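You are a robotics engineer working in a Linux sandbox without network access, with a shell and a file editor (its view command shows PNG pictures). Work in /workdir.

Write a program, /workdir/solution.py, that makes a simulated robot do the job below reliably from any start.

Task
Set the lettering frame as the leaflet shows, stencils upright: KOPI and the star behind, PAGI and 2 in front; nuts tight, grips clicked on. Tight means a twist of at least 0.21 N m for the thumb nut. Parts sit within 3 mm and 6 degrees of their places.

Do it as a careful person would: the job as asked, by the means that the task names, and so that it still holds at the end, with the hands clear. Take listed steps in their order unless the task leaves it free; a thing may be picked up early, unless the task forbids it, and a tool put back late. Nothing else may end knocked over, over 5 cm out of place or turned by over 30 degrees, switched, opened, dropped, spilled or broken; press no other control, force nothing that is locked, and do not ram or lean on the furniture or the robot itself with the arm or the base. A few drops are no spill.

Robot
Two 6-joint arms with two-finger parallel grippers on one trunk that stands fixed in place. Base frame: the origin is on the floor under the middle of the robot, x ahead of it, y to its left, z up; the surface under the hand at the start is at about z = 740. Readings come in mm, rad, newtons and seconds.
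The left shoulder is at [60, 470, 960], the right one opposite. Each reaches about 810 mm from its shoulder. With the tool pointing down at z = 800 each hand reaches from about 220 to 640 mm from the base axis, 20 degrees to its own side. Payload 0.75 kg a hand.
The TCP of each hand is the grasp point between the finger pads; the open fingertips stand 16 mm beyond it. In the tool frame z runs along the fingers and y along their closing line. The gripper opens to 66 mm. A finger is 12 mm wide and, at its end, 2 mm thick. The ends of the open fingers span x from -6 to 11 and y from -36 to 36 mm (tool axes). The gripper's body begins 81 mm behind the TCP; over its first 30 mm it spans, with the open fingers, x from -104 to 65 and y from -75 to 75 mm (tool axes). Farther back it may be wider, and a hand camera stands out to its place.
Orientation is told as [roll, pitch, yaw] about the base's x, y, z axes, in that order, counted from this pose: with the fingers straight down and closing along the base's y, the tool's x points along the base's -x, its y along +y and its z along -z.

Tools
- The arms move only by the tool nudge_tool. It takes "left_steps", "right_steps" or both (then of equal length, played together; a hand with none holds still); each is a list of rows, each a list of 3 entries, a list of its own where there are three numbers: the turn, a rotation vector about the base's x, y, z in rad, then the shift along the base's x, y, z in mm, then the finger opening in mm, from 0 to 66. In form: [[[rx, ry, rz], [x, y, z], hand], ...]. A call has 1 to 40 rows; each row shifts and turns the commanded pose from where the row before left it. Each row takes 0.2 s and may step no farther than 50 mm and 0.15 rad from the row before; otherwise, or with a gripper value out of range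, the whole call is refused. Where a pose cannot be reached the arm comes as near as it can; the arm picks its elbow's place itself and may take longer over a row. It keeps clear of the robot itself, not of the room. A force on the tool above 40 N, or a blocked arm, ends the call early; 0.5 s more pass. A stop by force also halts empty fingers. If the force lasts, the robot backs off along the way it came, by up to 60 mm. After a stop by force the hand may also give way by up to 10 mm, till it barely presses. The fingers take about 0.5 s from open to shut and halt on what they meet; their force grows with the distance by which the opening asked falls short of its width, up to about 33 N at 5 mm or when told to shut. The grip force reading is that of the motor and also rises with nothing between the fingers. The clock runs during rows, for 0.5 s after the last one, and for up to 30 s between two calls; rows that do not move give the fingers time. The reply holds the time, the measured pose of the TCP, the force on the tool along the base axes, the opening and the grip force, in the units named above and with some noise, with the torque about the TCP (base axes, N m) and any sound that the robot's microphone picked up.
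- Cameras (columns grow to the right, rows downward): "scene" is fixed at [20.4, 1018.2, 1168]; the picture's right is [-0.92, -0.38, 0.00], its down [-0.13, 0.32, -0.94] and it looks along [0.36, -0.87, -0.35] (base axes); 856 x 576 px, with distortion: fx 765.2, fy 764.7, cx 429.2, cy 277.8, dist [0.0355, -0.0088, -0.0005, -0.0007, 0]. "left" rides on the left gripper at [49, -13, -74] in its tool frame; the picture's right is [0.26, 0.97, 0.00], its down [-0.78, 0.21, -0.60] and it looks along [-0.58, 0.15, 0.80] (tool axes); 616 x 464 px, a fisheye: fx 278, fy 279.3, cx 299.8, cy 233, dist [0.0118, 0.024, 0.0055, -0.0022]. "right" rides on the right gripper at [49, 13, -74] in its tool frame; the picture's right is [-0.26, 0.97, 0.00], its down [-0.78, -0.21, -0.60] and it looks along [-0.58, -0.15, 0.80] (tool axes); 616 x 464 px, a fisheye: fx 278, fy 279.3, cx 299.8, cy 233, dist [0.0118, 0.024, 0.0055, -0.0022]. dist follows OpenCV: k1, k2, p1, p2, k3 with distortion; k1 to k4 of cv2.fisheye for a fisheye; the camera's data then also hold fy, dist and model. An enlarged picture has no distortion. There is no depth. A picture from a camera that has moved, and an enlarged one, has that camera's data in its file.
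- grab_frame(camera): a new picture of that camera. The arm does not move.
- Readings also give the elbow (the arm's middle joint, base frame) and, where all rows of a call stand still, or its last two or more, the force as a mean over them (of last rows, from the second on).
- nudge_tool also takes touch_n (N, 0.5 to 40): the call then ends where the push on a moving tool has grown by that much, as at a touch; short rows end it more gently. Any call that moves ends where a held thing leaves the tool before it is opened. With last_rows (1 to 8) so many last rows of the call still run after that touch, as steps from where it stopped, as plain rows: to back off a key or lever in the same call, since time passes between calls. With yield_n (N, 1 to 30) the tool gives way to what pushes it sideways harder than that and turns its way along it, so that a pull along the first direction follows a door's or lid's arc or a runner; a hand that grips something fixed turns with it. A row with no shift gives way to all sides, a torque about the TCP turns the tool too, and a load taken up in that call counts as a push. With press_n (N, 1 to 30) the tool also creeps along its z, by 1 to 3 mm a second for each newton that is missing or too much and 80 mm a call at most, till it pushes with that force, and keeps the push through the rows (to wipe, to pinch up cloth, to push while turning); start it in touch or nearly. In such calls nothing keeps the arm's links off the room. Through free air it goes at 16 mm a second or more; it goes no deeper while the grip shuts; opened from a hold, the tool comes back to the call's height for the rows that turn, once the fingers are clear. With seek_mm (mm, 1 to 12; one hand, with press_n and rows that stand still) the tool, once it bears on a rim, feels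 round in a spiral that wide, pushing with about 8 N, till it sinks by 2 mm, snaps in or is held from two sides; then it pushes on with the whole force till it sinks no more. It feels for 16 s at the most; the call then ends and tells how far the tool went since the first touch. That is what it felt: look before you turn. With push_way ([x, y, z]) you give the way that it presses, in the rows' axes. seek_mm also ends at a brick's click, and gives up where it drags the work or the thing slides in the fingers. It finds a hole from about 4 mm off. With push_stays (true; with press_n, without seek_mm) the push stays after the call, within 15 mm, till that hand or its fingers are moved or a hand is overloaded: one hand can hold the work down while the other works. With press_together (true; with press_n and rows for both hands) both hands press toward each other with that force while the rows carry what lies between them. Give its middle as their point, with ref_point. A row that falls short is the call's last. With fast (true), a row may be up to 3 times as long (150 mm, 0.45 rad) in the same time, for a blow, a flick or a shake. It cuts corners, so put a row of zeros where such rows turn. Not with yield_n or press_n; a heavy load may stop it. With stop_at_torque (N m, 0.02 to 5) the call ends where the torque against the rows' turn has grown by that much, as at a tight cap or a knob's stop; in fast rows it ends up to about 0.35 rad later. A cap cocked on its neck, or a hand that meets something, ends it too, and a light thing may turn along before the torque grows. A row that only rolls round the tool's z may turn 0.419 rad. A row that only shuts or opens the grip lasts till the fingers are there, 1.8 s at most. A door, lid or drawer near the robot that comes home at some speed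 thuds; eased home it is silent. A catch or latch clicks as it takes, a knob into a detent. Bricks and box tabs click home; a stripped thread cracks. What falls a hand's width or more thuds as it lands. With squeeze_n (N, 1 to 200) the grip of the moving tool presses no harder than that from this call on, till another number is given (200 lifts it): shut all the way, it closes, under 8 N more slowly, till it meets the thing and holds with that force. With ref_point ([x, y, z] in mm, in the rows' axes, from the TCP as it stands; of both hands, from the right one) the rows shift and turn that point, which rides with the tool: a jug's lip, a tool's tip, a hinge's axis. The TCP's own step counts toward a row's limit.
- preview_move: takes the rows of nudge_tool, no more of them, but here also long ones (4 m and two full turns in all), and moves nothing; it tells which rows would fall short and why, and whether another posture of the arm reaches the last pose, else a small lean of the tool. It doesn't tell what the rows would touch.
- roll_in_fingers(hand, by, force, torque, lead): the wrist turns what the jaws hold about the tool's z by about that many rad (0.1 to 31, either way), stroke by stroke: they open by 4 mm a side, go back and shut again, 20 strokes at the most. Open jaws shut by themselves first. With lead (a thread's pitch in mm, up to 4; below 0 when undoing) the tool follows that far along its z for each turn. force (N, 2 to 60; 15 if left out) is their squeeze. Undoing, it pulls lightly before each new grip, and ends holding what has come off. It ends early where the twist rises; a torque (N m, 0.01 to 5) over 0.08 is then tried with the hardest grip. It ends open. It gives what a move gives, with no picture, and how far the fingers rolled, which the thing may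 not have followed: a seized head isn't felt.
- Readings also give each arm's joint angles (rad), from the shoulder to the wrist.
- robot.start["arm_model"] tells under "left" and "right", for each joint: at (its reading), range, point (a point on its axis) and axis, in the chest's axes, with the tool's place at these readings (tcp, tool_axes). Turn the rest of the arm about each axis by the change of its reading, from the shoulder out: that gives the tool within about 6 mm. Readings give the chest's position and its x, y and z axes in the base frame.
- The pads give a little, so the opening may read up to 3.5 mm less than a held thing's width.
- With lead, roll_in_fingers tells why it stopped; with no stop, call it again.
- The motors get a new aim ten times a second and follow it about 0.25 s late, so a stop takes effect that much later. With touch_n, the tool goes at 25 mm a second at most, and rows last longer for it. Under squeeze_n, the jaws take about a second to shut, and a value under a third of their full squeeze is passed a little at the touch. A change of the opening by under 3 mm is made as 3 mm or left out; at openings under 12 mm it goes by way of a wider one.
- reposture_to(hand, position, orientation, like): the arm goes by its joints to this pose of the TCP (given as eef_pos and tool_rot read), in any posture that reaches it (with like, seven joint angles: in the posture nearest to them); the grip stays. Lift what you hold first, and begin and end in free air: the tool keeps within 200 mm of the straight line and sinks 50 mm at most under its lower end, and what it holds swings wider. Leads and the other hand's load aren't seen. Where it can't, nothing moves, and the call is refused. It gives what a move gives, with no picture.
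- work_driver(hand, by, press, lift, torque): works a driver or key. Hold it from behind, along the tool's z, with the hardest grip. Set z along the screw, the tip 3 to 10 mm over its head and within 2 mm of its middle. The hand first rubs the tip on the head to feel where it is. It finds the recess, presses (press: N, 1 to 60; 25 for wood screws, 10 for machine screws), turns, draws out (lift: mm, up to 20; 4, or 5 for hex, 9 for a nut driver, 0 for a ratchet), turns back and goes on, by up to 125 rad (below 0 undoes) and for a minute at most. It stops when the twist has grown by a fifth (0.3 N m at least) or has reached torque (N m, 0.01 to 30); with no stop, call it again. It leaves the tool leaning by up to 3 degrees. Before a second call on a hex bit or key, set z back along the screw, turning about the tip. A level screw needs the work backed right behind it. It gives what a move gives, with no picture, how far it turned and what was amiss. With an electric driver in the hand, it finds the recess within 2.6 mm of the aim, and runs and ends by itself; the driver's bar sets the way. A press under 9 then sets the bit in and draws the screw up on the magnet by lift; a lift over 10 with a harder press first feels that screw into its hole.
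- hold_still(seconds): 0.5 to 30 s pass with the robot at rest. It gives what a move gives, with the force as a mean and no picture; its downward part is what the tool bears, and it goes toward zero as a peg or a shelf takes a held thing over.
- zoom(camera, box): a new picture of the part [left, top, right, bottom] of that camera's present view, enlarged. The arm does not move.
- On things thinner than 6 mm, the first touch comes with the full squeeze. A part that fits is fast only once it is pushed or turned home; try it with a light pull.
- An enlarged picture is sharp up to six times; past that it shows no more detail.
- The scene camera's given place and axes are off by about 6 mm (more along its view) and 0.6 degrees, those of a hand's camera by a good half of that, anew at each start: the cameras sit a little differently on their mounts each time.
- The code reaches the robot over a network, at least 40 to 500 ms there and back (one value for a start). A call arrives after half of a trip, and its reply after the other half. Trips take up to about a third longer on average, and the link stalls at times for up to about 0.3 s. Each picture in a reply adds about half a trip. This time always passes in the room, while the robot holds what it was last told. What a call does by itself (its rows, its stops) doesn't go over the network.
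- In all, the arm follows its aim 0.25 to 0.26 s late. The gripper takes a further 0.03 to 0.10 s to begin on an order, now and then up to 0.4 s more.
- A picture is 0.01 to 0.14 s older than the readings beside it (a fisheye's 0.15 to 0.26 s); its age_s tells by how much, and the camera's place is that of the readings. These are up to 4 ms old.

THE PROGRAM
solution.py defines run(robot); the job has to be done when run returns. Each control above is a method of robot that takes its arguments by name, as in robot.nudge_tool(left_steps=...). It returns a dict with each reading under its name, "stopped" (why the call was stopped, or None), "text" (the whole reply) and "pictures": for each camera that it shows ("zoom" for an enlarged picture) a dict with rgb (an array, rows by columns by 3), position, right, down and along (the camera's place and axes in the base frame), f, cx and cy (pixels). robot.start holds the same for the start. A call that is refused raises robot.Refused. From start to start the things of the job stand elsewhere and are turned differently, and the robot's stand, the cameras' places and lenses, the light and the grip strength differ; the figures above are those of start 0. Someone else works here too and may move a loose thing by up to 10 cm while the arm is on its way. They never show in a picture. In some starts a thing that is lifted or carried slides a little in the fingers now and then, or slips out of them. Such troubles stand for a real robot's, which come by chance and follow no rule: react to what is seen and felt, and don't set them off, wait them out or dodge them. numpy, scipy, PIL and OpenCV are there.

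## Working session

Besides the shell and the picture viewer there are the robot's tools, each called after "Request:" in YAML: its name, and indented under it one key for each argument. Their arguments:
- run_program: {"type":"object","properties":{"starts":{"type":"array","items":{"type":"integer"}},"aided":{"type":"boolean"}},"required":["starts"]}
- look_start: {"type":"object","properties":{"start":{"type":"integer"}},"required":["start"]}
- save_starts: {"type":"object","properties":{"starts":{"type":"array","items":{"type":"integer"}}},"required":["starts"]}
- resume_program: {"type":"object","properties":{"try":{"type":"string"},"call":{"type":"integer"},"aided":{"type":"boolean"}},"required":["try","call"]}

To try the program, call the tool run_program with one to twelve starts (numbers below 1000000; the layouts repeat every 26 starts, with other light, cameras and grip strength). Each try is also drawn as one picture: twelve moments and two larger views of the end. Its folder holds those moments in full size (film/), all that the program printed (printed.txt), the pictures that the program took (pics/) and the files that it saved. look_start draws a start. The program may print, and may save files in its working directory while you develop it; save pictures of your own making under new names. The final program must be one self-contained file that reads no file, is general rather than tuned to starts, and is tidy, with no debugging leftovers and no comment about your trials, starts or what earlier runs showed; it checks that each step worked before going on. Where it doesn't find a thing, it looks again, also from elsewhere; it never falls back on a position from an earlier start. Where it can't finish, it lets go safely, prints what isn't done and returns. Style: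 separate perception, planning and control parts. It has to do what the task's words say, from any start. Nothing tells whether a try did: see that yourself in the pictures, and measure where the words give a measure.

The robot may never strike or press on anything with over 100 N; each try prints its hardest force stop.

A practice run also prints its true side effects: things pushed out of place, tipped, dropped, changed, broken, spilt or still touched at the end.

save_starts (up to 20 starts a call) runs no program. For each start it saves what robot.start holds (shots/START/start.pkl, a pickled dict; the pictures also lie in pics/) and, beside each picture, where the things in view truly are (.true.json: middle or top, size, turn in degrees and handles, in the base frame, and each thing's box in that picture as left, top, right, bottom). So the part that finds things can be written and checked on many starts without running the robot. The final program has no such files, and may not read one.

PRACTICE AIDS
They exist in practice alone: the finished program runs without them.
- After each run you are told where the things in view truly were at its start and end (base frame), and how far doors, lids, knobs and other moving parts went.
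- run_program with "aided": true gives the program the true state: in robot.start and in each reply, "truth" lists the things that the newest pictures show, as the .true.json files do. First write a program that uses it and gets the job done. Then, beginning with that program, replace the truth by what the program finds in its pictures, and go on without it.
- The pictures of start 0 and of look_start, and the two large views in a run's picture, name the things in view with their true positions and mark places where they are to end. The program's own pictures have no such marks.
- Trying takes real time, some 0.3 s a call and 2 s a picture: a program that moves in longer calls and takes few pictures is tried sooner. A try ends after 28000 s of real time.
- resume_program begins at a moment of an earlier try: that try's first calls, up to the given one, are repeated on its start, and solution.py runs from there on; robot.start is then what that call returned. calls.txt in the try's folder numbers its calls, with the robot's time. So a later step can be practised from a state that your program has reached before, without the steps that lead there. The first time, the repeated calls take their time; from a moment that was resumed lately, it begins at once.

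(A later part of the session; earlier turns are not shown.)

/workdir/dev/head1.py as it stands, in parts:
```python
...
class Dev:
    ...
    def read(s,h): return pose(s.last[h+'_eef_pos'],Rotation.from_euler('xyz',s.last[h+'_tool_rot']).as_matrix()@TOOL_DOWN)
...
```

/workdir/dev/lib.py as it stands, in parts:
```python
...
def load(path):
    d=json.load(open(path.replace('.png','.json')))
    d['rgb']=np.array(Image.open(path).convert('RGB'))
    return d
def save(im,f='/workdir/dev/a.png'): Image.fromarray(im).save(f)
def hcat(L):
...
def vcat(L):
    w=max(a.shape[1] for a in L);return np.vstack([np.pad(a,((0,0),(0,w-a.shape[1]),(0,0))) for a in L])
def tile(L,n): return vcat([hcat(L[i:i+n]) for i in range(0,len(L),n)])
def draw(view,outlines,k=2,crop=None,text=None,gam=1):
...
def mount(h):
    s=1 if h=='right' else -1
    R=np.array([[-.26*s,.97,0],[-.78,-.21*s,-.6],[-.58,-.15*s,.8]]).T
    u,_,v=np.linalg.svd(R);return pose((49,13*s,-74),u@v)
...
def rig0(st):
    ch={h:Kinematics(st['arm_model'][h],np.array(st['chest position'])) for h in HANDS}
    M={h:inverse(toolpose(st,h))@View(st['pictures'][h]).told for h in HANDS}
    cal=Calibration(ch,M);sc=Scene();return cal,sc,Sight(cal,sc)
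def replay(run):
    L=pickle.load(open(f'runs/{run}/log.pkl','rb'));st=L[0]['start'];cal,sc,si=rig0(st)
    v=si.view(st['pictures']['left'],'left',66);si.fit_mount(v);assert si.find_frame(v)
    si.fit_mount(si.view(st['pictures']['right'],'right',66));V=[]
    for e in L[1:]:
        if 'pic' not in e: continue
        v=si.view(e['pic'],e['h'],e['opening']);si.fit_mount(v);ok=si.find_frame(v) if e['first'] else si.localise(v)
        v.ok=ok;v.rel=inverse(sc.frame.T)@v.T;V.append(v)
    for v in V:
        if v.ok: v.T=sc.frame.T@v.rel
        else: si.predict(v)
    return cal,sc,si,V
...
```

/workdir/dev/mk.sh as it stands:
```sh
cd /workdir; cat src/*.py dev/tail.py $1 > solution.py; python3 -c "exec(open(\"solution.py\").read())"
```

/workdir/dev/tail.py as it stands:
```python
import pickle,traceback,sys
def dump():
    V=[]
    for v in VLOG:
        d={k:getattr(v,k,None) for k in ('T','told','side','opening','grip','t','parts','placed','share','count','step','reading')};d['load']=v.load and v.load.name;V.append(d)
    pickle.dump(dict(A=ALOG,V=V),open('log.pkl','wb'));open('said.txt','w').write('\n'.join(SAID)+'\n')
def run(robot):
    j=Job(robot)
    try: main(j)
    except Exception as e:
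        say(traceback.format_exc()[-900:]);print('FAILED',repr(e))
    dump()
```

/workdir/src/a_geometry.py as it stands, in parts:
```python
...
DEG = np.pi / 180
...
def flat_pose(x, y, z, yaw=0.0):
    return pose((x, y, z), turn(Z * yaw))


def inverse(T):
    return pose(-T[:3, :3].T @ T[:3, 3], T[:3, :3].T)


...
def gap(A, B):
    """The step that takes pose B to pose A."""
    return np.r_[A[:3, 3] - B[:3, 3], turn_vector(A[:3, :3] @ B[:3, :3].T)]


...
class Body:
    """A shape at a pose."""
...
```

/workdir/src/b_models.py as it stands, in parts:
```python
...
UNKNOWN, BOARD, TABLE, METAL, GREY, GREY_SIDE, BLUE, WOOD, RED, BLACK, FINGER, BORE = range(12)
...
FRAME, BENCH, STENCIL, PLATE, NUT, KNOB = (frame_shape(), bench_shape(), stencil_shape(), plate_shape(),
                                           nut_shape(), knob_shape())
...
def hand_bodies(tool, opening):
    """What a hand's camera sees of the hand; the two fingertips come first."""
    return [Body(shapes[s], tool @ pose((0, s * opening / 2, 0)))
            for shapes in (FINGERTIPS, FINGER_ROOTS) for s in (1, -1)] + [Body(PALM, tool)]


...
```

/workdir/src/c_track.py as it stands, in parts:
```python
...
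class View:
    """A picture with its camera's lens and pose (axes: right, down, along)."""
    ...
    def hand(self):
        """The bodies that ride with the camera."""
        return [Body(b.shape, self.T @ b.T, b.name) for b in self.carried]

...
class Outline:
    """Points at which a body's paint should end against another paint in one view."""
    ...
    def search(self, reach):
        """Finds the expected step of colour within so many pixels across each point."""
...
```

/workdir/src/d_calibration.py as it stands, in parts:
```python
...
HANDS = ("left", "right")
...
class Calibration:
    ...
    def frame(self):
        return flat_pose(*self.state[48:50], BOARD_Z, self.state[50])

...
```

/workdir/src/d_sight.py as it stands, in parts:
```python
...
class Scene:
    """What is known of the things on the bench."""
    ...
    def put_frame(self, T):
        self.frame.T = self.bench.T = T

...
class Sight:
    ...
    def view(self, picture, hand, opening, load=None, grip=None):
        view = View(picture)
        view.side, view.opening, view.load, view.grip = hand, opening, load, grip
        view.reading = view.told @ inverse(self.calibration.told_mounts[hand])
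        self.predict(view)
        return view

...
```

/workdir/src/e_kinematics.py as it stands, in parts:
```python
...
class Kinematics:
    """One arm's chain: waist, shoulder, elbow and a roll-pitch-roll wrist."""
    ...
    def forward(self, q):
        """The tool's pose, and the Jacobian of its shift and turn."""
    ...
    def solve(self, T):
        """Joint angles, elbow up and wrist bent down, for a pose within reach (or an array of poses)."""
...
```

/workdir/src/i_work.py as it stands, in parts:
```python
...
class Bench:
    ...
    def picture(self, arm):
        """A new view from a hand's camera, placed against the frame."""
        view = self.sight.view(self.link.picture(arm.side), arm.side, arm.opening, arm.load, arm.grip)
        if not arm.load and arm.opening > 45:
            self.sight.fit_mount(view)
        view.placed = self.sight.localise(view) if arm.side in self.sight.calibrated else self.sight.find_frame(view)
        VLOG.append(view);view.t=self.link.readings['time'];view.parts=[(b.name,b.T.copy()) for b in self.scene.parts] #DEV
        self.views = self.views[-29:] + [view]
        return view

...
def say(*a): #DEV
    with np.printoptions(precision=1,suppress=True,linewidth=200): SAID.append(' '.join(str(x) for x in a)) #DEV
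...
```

```bash
cd /workdir && cat runs/010_start0/said.txt | cut -c1-170; cat runs/010_start10/said.txt | cut -c1-170
```

```text
survey ['*', 'I', 'I', '7', 'P', '2', 'K', 'G', 'A', 'O', 'R', 'P', 'plate', 'grip', 'grip', 'nut', 'nut', 'nut', 'nut'] [1, 1, 1, 1, 1, 0, 1, 1, 1, 1, 1, 1, 1, 1]
pick K right 52 [-91 -23   1] seen 0.82 [-0.3 -0.  -0.2]
  miss [0.6 0.4 1.2] [ 0.1 -0.2  0.1] opening 50.8 shift [ 0.5  0.3 -0.3]
  grip 0.81 [ 0.6 -0.   0.6] [ 0.7 -0.7  0.2] view True 0.99 72 [ 0.6 -0.3  1. ]
  place [-90 -22   0] hover miss [-0.1 -0.8 -2.6] end miss [ 0.8 -0.1  0.2] [-0.1  0.2 -0.1] [-5.1 -6.9  5.1]
  lies True 0.9 [ 0.9 -0.7  0.2]
pick K left 52 [90  0  0] seen 0.85 [-0.  -0.2 -0.6]
  miss [ 0.5  0.  -1.4] [-0.1 -0.2  0.1] opening 50.8 shift [-0.  -0.5  0. ]
  grip 0.58 [-0.  -0.   0.3] [-0.2  1.3  0.1] view True 0.98 124 [ 0.1 -0.8 -0.1]
  place [89  0  0] hover miss [-0.1  1.2 -2.8] end miss [ 1.6 -0.7  2.9] [-0.2 -0.5 -0.2] [ 0.9  0.  10.6]
  seated True 0.76 [-0.4 -0.3 -0.2] [-0.   0.1  0.3] t 97.8
pick O right 40 [ -1 -22   0] seen 0.86 [0.1 0.5 0.3]
  miss [-1.1 -0.8 -0.4] [-0.1  0.3 -0.1] opening 38.8 shift [ 0.4  0.  -0.2]
  grip 0.81 [ 0.1 -0.1 -0. ] [ 0.3 -0.3  0.1] view True 1.0 67 [-0.5 -0.3 -0.4]
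  place [-90 -22   0] hover miss [ 0.4 -0.9 -1.9] end miss [-1.  -1.6 -0.3] [-0.3  0.3  0. ] [-3.3 -6.3  5.1]
  lies True 0.91 [-0.7 -1.9 -0. ]
pick O left 52 [0 0 0] seen 0.82 [ 0.6  0.1 -0.5]
  miss [ 0.1  1.4 -1.7] [ 0.1  0.3 -0.1] opening 50.8 shift [0.5 0.3 0. ]
  grip 0.59 [ 0.5 -0.1  0.5] [ 0.3  0.6 -0. ] view True 0.99 147 [ 0.3 -0.2 -0.1]
  place [89  0  0] hover miss [-0.2 -0.4  0.9] end miss [-0.5 -0.4 -1.3] [ 0.1 -0.1  0.1] [ 1.  -0.8  2. ]
  seated True 0.74 [ 0.2  0.1 -0.1] [ 0.1  0.2 -0.4] t 143.1
pick P right 40 [179 -23   0] seen 0.86 [-0.1  0.5 -0.1]
  miss [ 1.2  0.9 -1.2] [ 0.1 -0.3  0.4] opening 39.1 shift [-0.2 -0.4 -0.1]
  grip 0.84 [-0.2  0.1  0.6] [-0.   0.5  0.7] view True 0.96 67 [-0.4  0.2 -0.4]
  place [-90 -22   0] hover miss [-0.5  0.  -1.8] end miss [ 0.1  1.3 -0.1] [ 0.3 -0.2 -0. ] [-4.8 -6.9  4.9]
  lies True 0.88 [-0.3  1.1 -0.2]
pick P left 52 [-180   -7    0] seen 0.89 [ 1.1 -0.5 -0.3]
  miss [-0.1 -0.6 -0.3] [ 0.   0.2 -0.2] opening 50.8 shift [ 1.1 -0.4 -0.4]
  grip 0.67 [-0.2  0.   0.6] [-0.5 -0.6 -0.9] view True 0.85 127 [-0.5  0.1  0.1]
  place [89 -7  0] hover miss [ 0.4 -0.6 -0.7] end miss [ 0.7 -0.5  0.8] [-0.5 -0.1  0.1] [-6.8  4.   4. ]
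  seated True 0.86 [ 1.  -0.4 -0.3] [-0.   0.1  0.1] t 201.8
pick I right 40 [-1  8  0] seen 0.84 [ 0.   0.5 -0.3]
  miss [-0.7 -1.3 -1.6] [-0.2  0.2 -0.1] opening 38.9 shift [-0.1  0.1 -0. ]
  grip 0.8 [0.6 0.1 0.2] [-0.2  0.3 -0.4] view True 0.87 54 [-0.1  0.1  0.2]
  place [68  7  0] hover miss [ 0.5 -0.1  0.4] end miss [-0.2  2.  -0.2] [0.2 0.  0.1] [0.1 0.1 3.3]
  lies True 0.84 [-0.7  1.4  0.1]
pick I left 52 [158 -15   0] seen 0.88 [ 0.   0.3 -0.5]
  miss [0.8 0.2 0.2] [ 0.1  0.1 -0. ] opening 50.8 shift [ 1.4 -0.6 -2.5]
  grip 0.76 [0.1 0.1 1.2] [ 0.2 -0.7  0.3] view True 0.88 125 [-0.6  0.2 -0.1]
  place [ 89 -15   0] hover miss [-0.6 -0.7 -0.9] end miss [ 0.9 -0.6  0.7] [-0.4 -0.3 -0.1] [-7.2  4.9  4.3]
  seated True 0.85 [ 0.5 -0.8 -0.1] [-0.   0.1  0. ] t 255.6
pick * right 40 [-1  8  1] seen 0.81 [-0.3  0.1  0.1]
  miss [-1.  -0.2 -1.4] [0.  0.  0.1] opening 38.8 shift [0.5 0.2 0. ]
  grip 0.78 [ 0.3 -0.1  0.8] [0.5 0.4 0.1] view True 0.97 57 [-0.2 -0.  -0.2]
  place [68  7  0] hover miss [ 0.2 -0.3 -2. ] end miss [ 0.7 -0.6 -0. ] [ 0.2 -0.3  0.2] [0.7 1.8 5.7]
  lies True 0.85 [ 0.5 -1.2  0.2]
pick * left 52 [158 -15   0] seen 0.89 [-0.3  0.6 -0.7]
  miss [-0.3  0.   1.3] [-0.   0.1  0.2] opening 50.8 shift [ 0.1 -0.6 -1.1]
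  grip 0.77 [-0.1  0.1  1.1] [ 0.4 -0.7  0.1] view True 0.97 155 [-0.1  0.2  0.3]
  place [ 89 -15   0] hover miss [-0.2 -0.5 -1.6] end miss [-0.5 -0.1 -2.7] [ 0.  -0.   0.2] [-9.7  5.2  4.7]
  seated True 0.87 [-0.3  0.1 -0.1] [0.  0.1 0.6] t 309.4
pick P left 52 [-91  15   0] seen 0.74 [-0.4  0.5 -0.2]
  miss [-0.4 -0.1 -0.1] [-0.  -0.  -0.1] opening 50.8 shift [-0.5 -0.4 -0.6]
  grip 0.58 [ 0.4 -0.1  0.5] [ 0.3  0.5 -0.1] view True 0.66 91 [-0.6  0.1  0. ]
  place [-91  15   0] hover miss [-0.1 -1.   2.5] end miss [ 1.2  1.  -0.2] [-0.2 -0.3 -0.4] [-1.2  0.   5.8]
  seated True 0.71 [1.  0.8 0.2] [-0.1 -0.  -0.2] t 333.8
pick A right 40 [179   0   0] seen 0.82 [-0.2  0.9 -0. ]
  miss [-1.  -1.1 -1. ] [-0.1  0.3 -0. ] opening 38.8 shift [ 0.1 -0.2 -0.1]
  grip 0.73 [-0.   0.1 -0.5] [0.5 0.1 0.2] view False 0.75 12 [ 0.  0. -0.]
  place [180   0   0] hover miss [ 0.4 -0.6  0. ] end miss [2.1 1.5 0.3] [ 0.5 -0.3  0.2] [1.9 0.8 5.8]
  lies True 0.84 [1.9 0.9 0.7]
pick A left 52 [ 90 -14   0] seen 0.85 [ 0.1 -0.3 -1.6]
  miss [ 0.8  0.7 -1. ] [ 0.1 -0.1  0.1] opening 50.8 shift [ 0.3  0.2 -1.5]
  grip 0.67 [-1.7  0.1  0.5] [-0.4 -0.2 -0. ] view True 0.8 82 [-0.4  0.   0.2]
  place [ 89 -15   0] hover miss [ 0.2 -0.1 -0.4] end miss [ 0.8 -0.5  1.7] [-0.2 -0.4 -0.3] [-4.3  2.6  7.8]
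  seated True 0.62 [-0.4  0.9 -0.2] [-0.1 -0.  -0.7] t 384.4
pick G right 40 [179 -23   0] seen 0.84 [-0.1  0.2 -0.2]
  miss [-0.7 -1.1 -1.1] [-0.3  0.2  0. ] opening 38.8 shift [ 0.3 -0.3  0.1]
  grip 0.81 [-0.  0.  0.] [ 0.7 -0.4  0.1] view False 0.42 26 [-0.1 -0.3 -0. ]
  place [-90 -22   0] hover miss [ 0.7 -0.1 -0.2] end miss [ 0.2 -0.5  0. ] [-0.   0.1 -0. ] [-2.  -4.   4.2]
  lies True 0.89 [ 0.5 -0.9  0.1]
pick G left 52 [0 0 0] seen 0.0 [0. 0. 0.]
Traceback (most recent call last):
  File "solution.py", line 1877, in run
    try: main(j)
         ~~~~^^^
  File "solution.py", line 1884, in main
    for k,sign in enumerate(row): j.set_stencil(sign,j.on_frame(x,(2-k)*PITCH,14))
                                  ~~~~~~~~~~~~~^^^^^^^^^^^^^^^^^^^^^^^^^^^^^^^^^^^
  File "solution.py", line 1864, in set_stencil
    hop = self.bring(part, [(moved(pocket, Z * rise), cost) for rise, cost in ((2, 0), (5, 0.5), (8, 1.3))])
  File "solution.py", line 1855, in bring
    self.pick(part, hop)
    ~~~~~~~~~^^^^^^^^^^^
  File "solution.py", line 1750, in pick
    raise Trouble("the part is not where it was")
<run_path>.Trouble: the part is not where it was

survey ['I', 'I', '*', '7', 'P', '2', 'A', 'K', 'O', 'R', 'P', 'G', 'grip'] [1, 1, 0, 1, 0, 0, 1, 1, 1, 1, 1, 1, 1, 0]
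pick K right 40 [-105  -15    0] seen 0.82 [-1.  -0.8  0.2]
  miss [-0.5 -0.7 -0.3] [-0.   0.2 -0.1] opening 39.0 shift [ 0.2  0.  -0.9]
  grip 0.85 [0.5 0.1 0.1] [0.5 0.1 0.3] view False 0.9 28 [-0.   0.1  0.1]
  place [-90 -15   0] hover miss [-0.2  0.5 -0.2] end miss [2.2 1.3 0.6] [ 0.6 -0.2 -0.3] [2.8 2.7 8.6]
  lies True 0.87 [2.  1.1 1.6]
pick K left 40 [ 90 -15   0] seen 0.29 [0. 0. 0.]
Traceback (most recent call last):
  File "solution.py", line 1877, in run
    try: main(j)
         ~~~~^^^
  File "solution.py", line 1884, in main
    for k,sign in enumerate(row): j.set_stencil(sign,j.on_frame(x,(2-k)*PITCH,14))
                                  ~~~~~~~~~~~~~^^^^^^^^^^^^^^^^^^^^^^^^^^^^^^^^^^^
  File "solution.py", line 1864, in set_stencil
    hop = self.bring(part, [(moved(pocket, Z * rise), cost) for rise, cost in ((2, 0), (5, 0.5), (8, 1.3))])
  File "solution.py", line 1855, in bring
    self.pick(part, hop)
    ~~~~~~~~~^^^^^^^^^^^
  File "solution.py", line 1750, in pick
    raise Trouble("the part is not where it was")
<run_path>.Trouble: the part is not where it was
```

View /workdir/runs/010_start0/film.png

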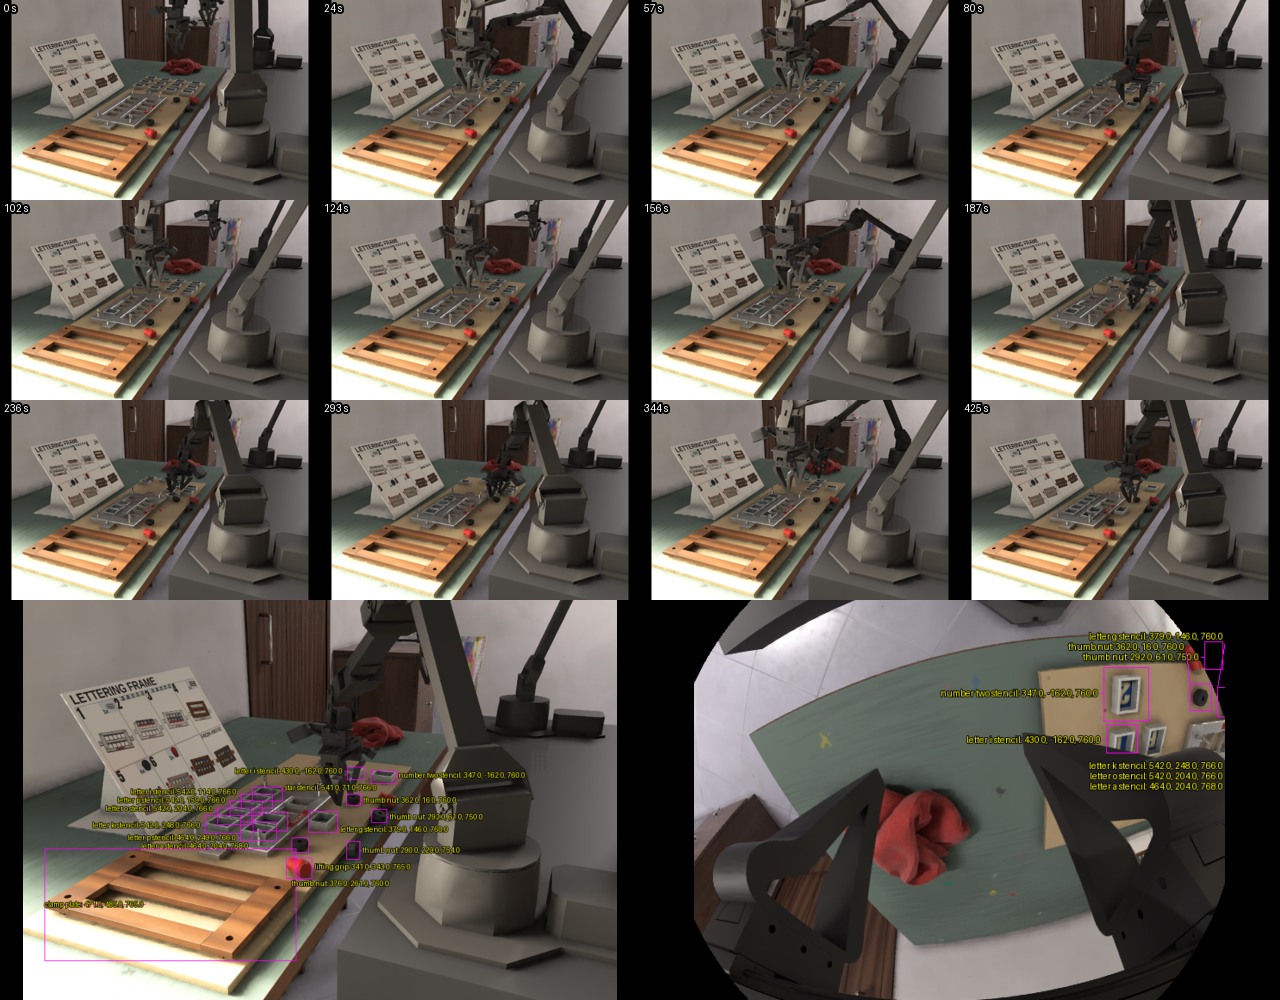

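```bash
cd /workdir && python3 - <<'E'
s=open('dev/tail.py').read()
s=s.replace("d['load']=v.load and v.load.name;","d['load']=v.load and v.load.name;d['frame']=getattr(v,'frame',None);d['carried']=[b.T for b in v.carried];d['tag']=getattr(v,'tag','');")
open('dev/tail.py','w').write(s)
s=open('src/i_work.py').read()
s=s.replace("VLOG.append(view);","VLOG.append(view);view.frame=self.scene.frame.T.copy();say('[%d]'%(len(VLOG)-1),arm.side,'ok' if view.placed else 'NOT PLACED',round(view.share,2),view.count,round(view.chi),view.step[:3],view.step[3:]/DEG) if not view.placed or view.chi>20 else 0;")
open('src/i_work.py','w').write(s)
E
cat >> dev/lib.py <<'E'
def shape_of(n): return {'nut':NUT,'grip':KNOB,'plate':PLATE}.get(n,STENCIL)
def runviews(run):
    run=sorted(_g.glob(f'/workdir/runs/{run}*'))[-1];L=pickle.load(open(run+'/log.pkl','rb'))
    P=[p for p in sorted(_g.glob(run+'/pics/*.png'),key=lambda p:int(p.split('/')[-1].split('_')[0])) if not p.split('/')[-1].startswith('000')]
    return L,P
def getview(L,P,i):
    d=L['V'][i];v=View(load(P[i+len(P)-len(L['V'])]));v.T=d['T'];v.d=d;v.side=d['side']
    sh=[b.shape for b in hand_bodies(np.eye(4),0)]+([shape_of(d['load'])] if d['load'] else [])
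    v.carried=[Body(s,T) for s,T in zip(sh,d['carried'])] if 'carried' in d else hand_bodies(inverse(mount(d['side'])),d['opening'])
    sc=Scene();sc.put_frame(d['frame'] if d.get('frame') is not None else flat_pose(501,160,752));sc.parts=[Body(shape_of(n),T,n) for n,T in d['parts']]
    if d.get('bench') is not None: sc.bench.T=d['bench']
    return v,sc
def show(run,idx,k=1,n=3,f='dev/a.png',over=True,crop=None):
    L,P=runviews(run);ims=[]
    for i in idx:
        v,sc=getview(L,P,i);O=[Outline(v,b,sc.bodies) for b in sc.bodies] if over else []
        if v.d['load'] and over:
            h=v.hand[-1];v.carried=v.carried[:-1];O.append(Outline(v,h,sc.bodies,behind=METAL))
        for o in O: o.search(3)
        ims.append(draw(v,O,k,crop,f"{i%len(L['V'])} {v.side} t={v.d['t']:.0f} {v.d['placed']} {v.d['share']:.2f} {v.d['count']}",.8))
    save(tile(ims,n),f)
E
cat > dev/show.py <<'E'
exec(open('/workdir/dev/lib.py').read())
import argparse
p=argparse.ArgumentParser();p.add_argument('run');p.add_argument('idx',type=int,nargs='+');p.add_argument('-k',type=float,default=1);p.add_argument('-n',type=int,default=3);p.add_argument('-f',default='dev/a.png');p.add_argument('-r',action='store_true');p.add_argument('-c',type=int,nargs=4)
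a=p.parse_args();show(a.run,a.idx,a.k,a.n,a.f,not a.r,a.c)
E
python3 dev/show.py 010_start0 -1 -2 -12 -r;python3 dev/show.py 010_start10 2 4 5 13 -1 0 -r -f dev/b.png; python3 -c "
exec(open('/workdir/dev/lib.py').read())
save(vcat([np.array(Image.open('dev/a.png')),np.array(Image.open('dev/b.png'))]))"
```

```text
(no output)
```

View /workdir/dev/a.png

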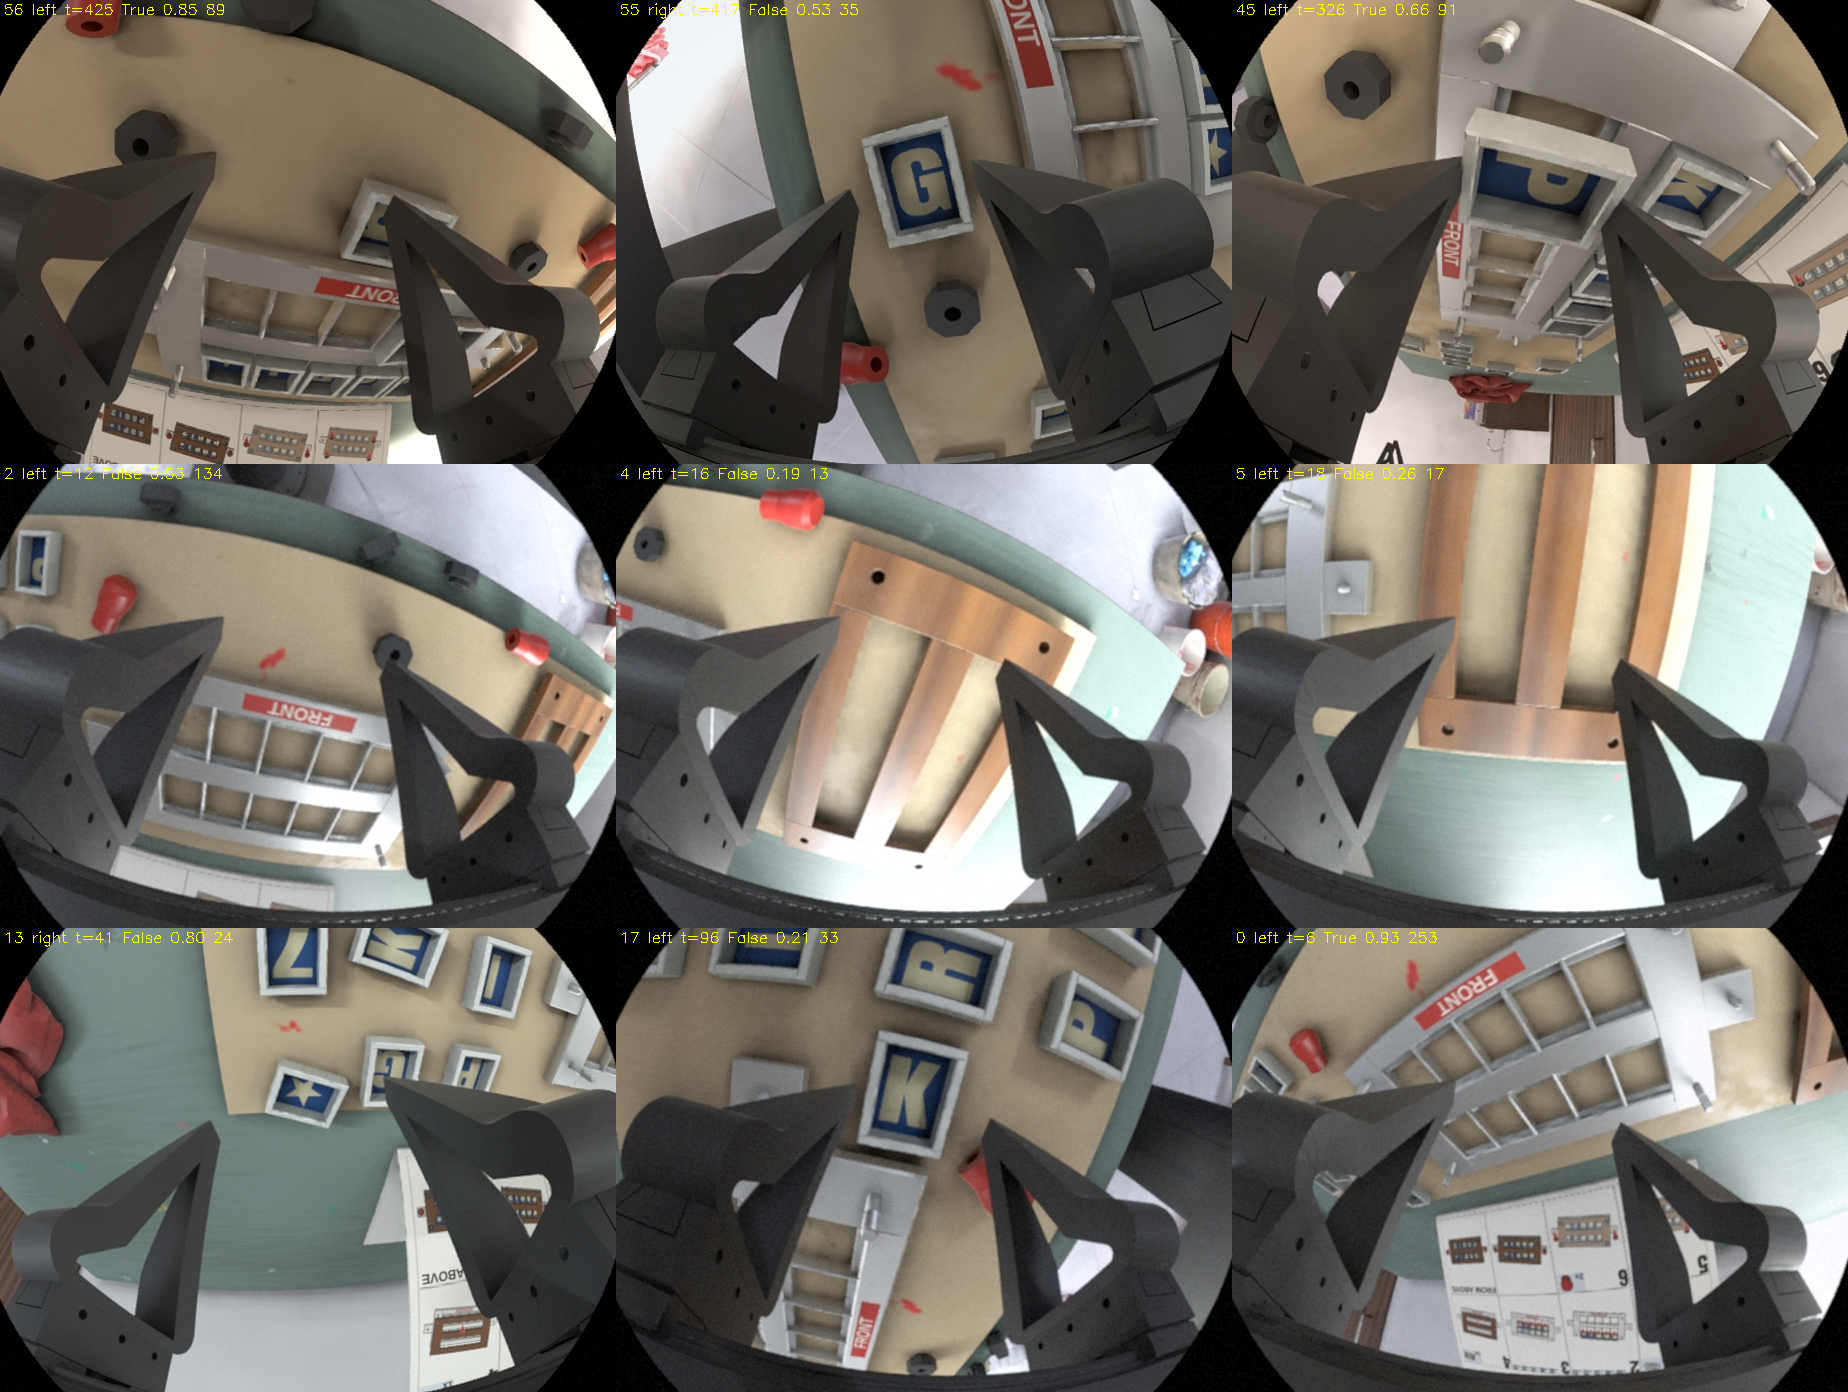

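```bash
cd /workdir && cat > /tmp/t.py <<'E'
exec(open('/workdir/dev/lib.py').read())
st=pickle.load(open('shots/0/start.pkl','rb'))
K={h:Kinematics(st['arm_model'][h],np.array(st['chest position'])) for h in HANDS}
for run in ('010_start0','010_start10'):
    L,P=runviews(run)
    print(run,'age',[json.load(open(p.replace('.png','.json'))).get('age_s') for p in P[:6]])
    for d in L['V'][:8]:
        a=[a for a in L['A'] if a['t']==d['t']][-1];print(d['placed'],round(d['share'],2),d['count'],'reading moved',gap(d['reading'],a['reading'])[:3],'step',d['step'][:3],d['step'][3:]/DEG)
    for h in HANDS:
        A=[a for a in L['A'] if a['side']==h and a['learn']]
        for nm,S in (('long',[a for a in A if a['n']>3]),('short',[a for a in A if a['n']<=3])):
            E=np.array([a['err'] for a in S]);print(h,nm,len(S),'rms',np.sqrt((E**2).mean(0))*[1,1,1,1/DEG,1/DEG,1/DEG])
        print('state',(A[-1]['state']*1e3).T)
        for j in range(6):
            rows=[];y=[]
            for a in A:
                q=K[h].solve(a['reading']);J=K[h].forward(q)[1];Ji=np.linalg.inv(J);y.append((Ji@gap(a['aim'],a['reading']))[j]*1e3);rows.append([1,a['way'][j],J[2,j]/500])
            c=np.linalg.lstsq(np.array(rows),y,rcond=None)[0];print('  j',j,c,'res',np.std(y-np.array(rows)@c).round(1),end=';')
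        print()
E
python3 /tmp/t.py
```

```text
010_start0 age [0.243, 0.249, 0.217, 0.233, 0.239, 0.242]
True 0.97 310 reading moved [0.41 0.01 0.12] step [-3.25  3.08 -3.63] [ 0.29 -0.45 -0.4 ]
True 0.97 208 reading moved [0.32 0.19 0.26] step [1.77 2.41 0.72] [0.8  0.04 0.04]
True 0.99 251 reading moved [0.21 0.42 0.2 ] step [-0.09  0.54 -0.81] [-0.08 -0.08 -0.21]
True 0.9 180 reading moved [-0.2   0.6   0.09] step [ 0.74 -0.17 -0.6 ] [-0.05 -0.05 -0.  ]
True 0.6 41 reading moved [0.43 0.28 0.04] step [ 0.12  0.02 -0.24] [0.04 0.05 0.03]
False 0.38 23 reading moved [ 0.44  0.4  -0.07] step [ 0.1  -0.47  0.52] [-0.1  -0.01 -0.04]
True 0.98 246 reading moved [0.26 0.57 0.77] step [17.72 -5.83 -1.88] [-1.75  1.89 -1.1 ]
True 0.97 117 reading moved [-0.24 -0.13  0.62] step [1.55 0.81 0.01] [ 0.03  0.04 -0.05]
left long 29 rms [2.99 2.87 8.29 1.5  1.2  0.46]
left short 47 rms [1.18 0.94 2.08 0.23 0.26 0.2 ]
state [[  0.66  14.14   2.46  -4.81 -10.24  -2.96]
 [  2.91  15.08   6.45   4.19   3.     3.56]]
  j 0 [-1.52  3.06  0.  ] res 5.5;  j 1 [42.38 17.19 53.19] res 7.6;  j 2 [ -60.62   12.2  -117.89] res 14.0;  j 3 [ 3.92  5.87 77.83] res 15.7;  j 4 [-16.17   6.69 191.56] res 17.8;  j 5 [     -4.48       3.9  -458090.45] res 11.4;
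right long 29 rms [3.83 2.63 9.18 1.5  1.3  0.58]
right short 55 rms [1.3  1.   2.04 0.27 0.31 0.21]
state [[ -8.92 -13.86   1.53  36.34  -9.38 -31.41]
 [  2.31  15.11   6.5    3.74   3.59   2.41]]
  j 0 [-1.62  1.24  0.  ] res 6.0;  j 1 [31.04 15.92 35.9 ] res 10.3;  j 2 [-14.71  10.98 -15.9 ] res 19.1;  j 3 [  0.01   2.86 229.1 ] res 17.7;  j 4 [-7.13  9.46 51.45] res 22.8;  j 5 [     -1.33       3.59 -904270.31] res 18.4;
010_start10 age [0.221, 0.218, 0.222, 0.225, 0.212, 0.216]
True 0.93 253 reading moved [ 0.02  0.05 -0.23] step [-1.96 12.01 -3.88] [ 0.07 -0.61 -0.34]
True 0.89 208 reading moved [-0.21 -0.2  -0.46] step [0.57 6.   2.23] [1.3  0.76 0.37]
False 0.53 134 reading moved [ 0.16 -0.39  0.06] step [ 1.39 -0.5   0.91] [-0.16 -0.34 -0.09]
True 0.6 137 reading moved [ 0.05  0.07 -0.1 ] step [ 1.37 -1.38  0.6 ] [-0.3  -0.19 -0.14]
False 0.19 13 reading moved [ 0.19  0.02 -0.31] step [ 0.16 -0.73 -0.47] [-0.22  0.06 -0.08]
False 0.26 17 reading moved [ 0.16  0.07 -0.21] step [ 1.1  -1.09 -0.5 ] [-0.25  0.01 -0.05]
True 0.97 212 reading moved [-0.18  0.44  0.47] step [13.82  1.37 -2.61] [-4.26 -3.81  4.69]
True 0.84 119 reading moved [-0.25  0.24 -0.35] step [ 0.77 -0.74  1.27] [ 0.34 -0.42 -0.11]
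left long 8 rms [3.48 1.75 5.34 0.81 0.8  0.35]/tmp/t.py:12: RuntimeWarning: Mean of empty slice.
  E=np.array([a['err'] for a in S]);print(h,nm,len(S),'rms',np.sqrt((E**2).mean(0))*[1,1,1,1/DEG,1/DEG,1/DEG])
numpy/_core/_methods.py:144: RuntimeWarning: invalid value encountered in scalar divide
  ret = ret.dtype.type(ret / rcount)
Traceback (most recent call last):
  File "/tmp/t.py", line 12, in <module>
    E=np.array([a['err'] for a in S]);print(h,nm,len(S),'rms',np.sqrt((E**2).mean(0))*[1,1,1,1/DEG,1/DEG,1/DEG])
                                                              ~~~~~~~~~~~~~~~~~~~~~~~^~~~~~~~~~~~~~~~~~~~~~~~~~
TypeError: can't multiply sequence by non-int of type 'numpy.float64'
```

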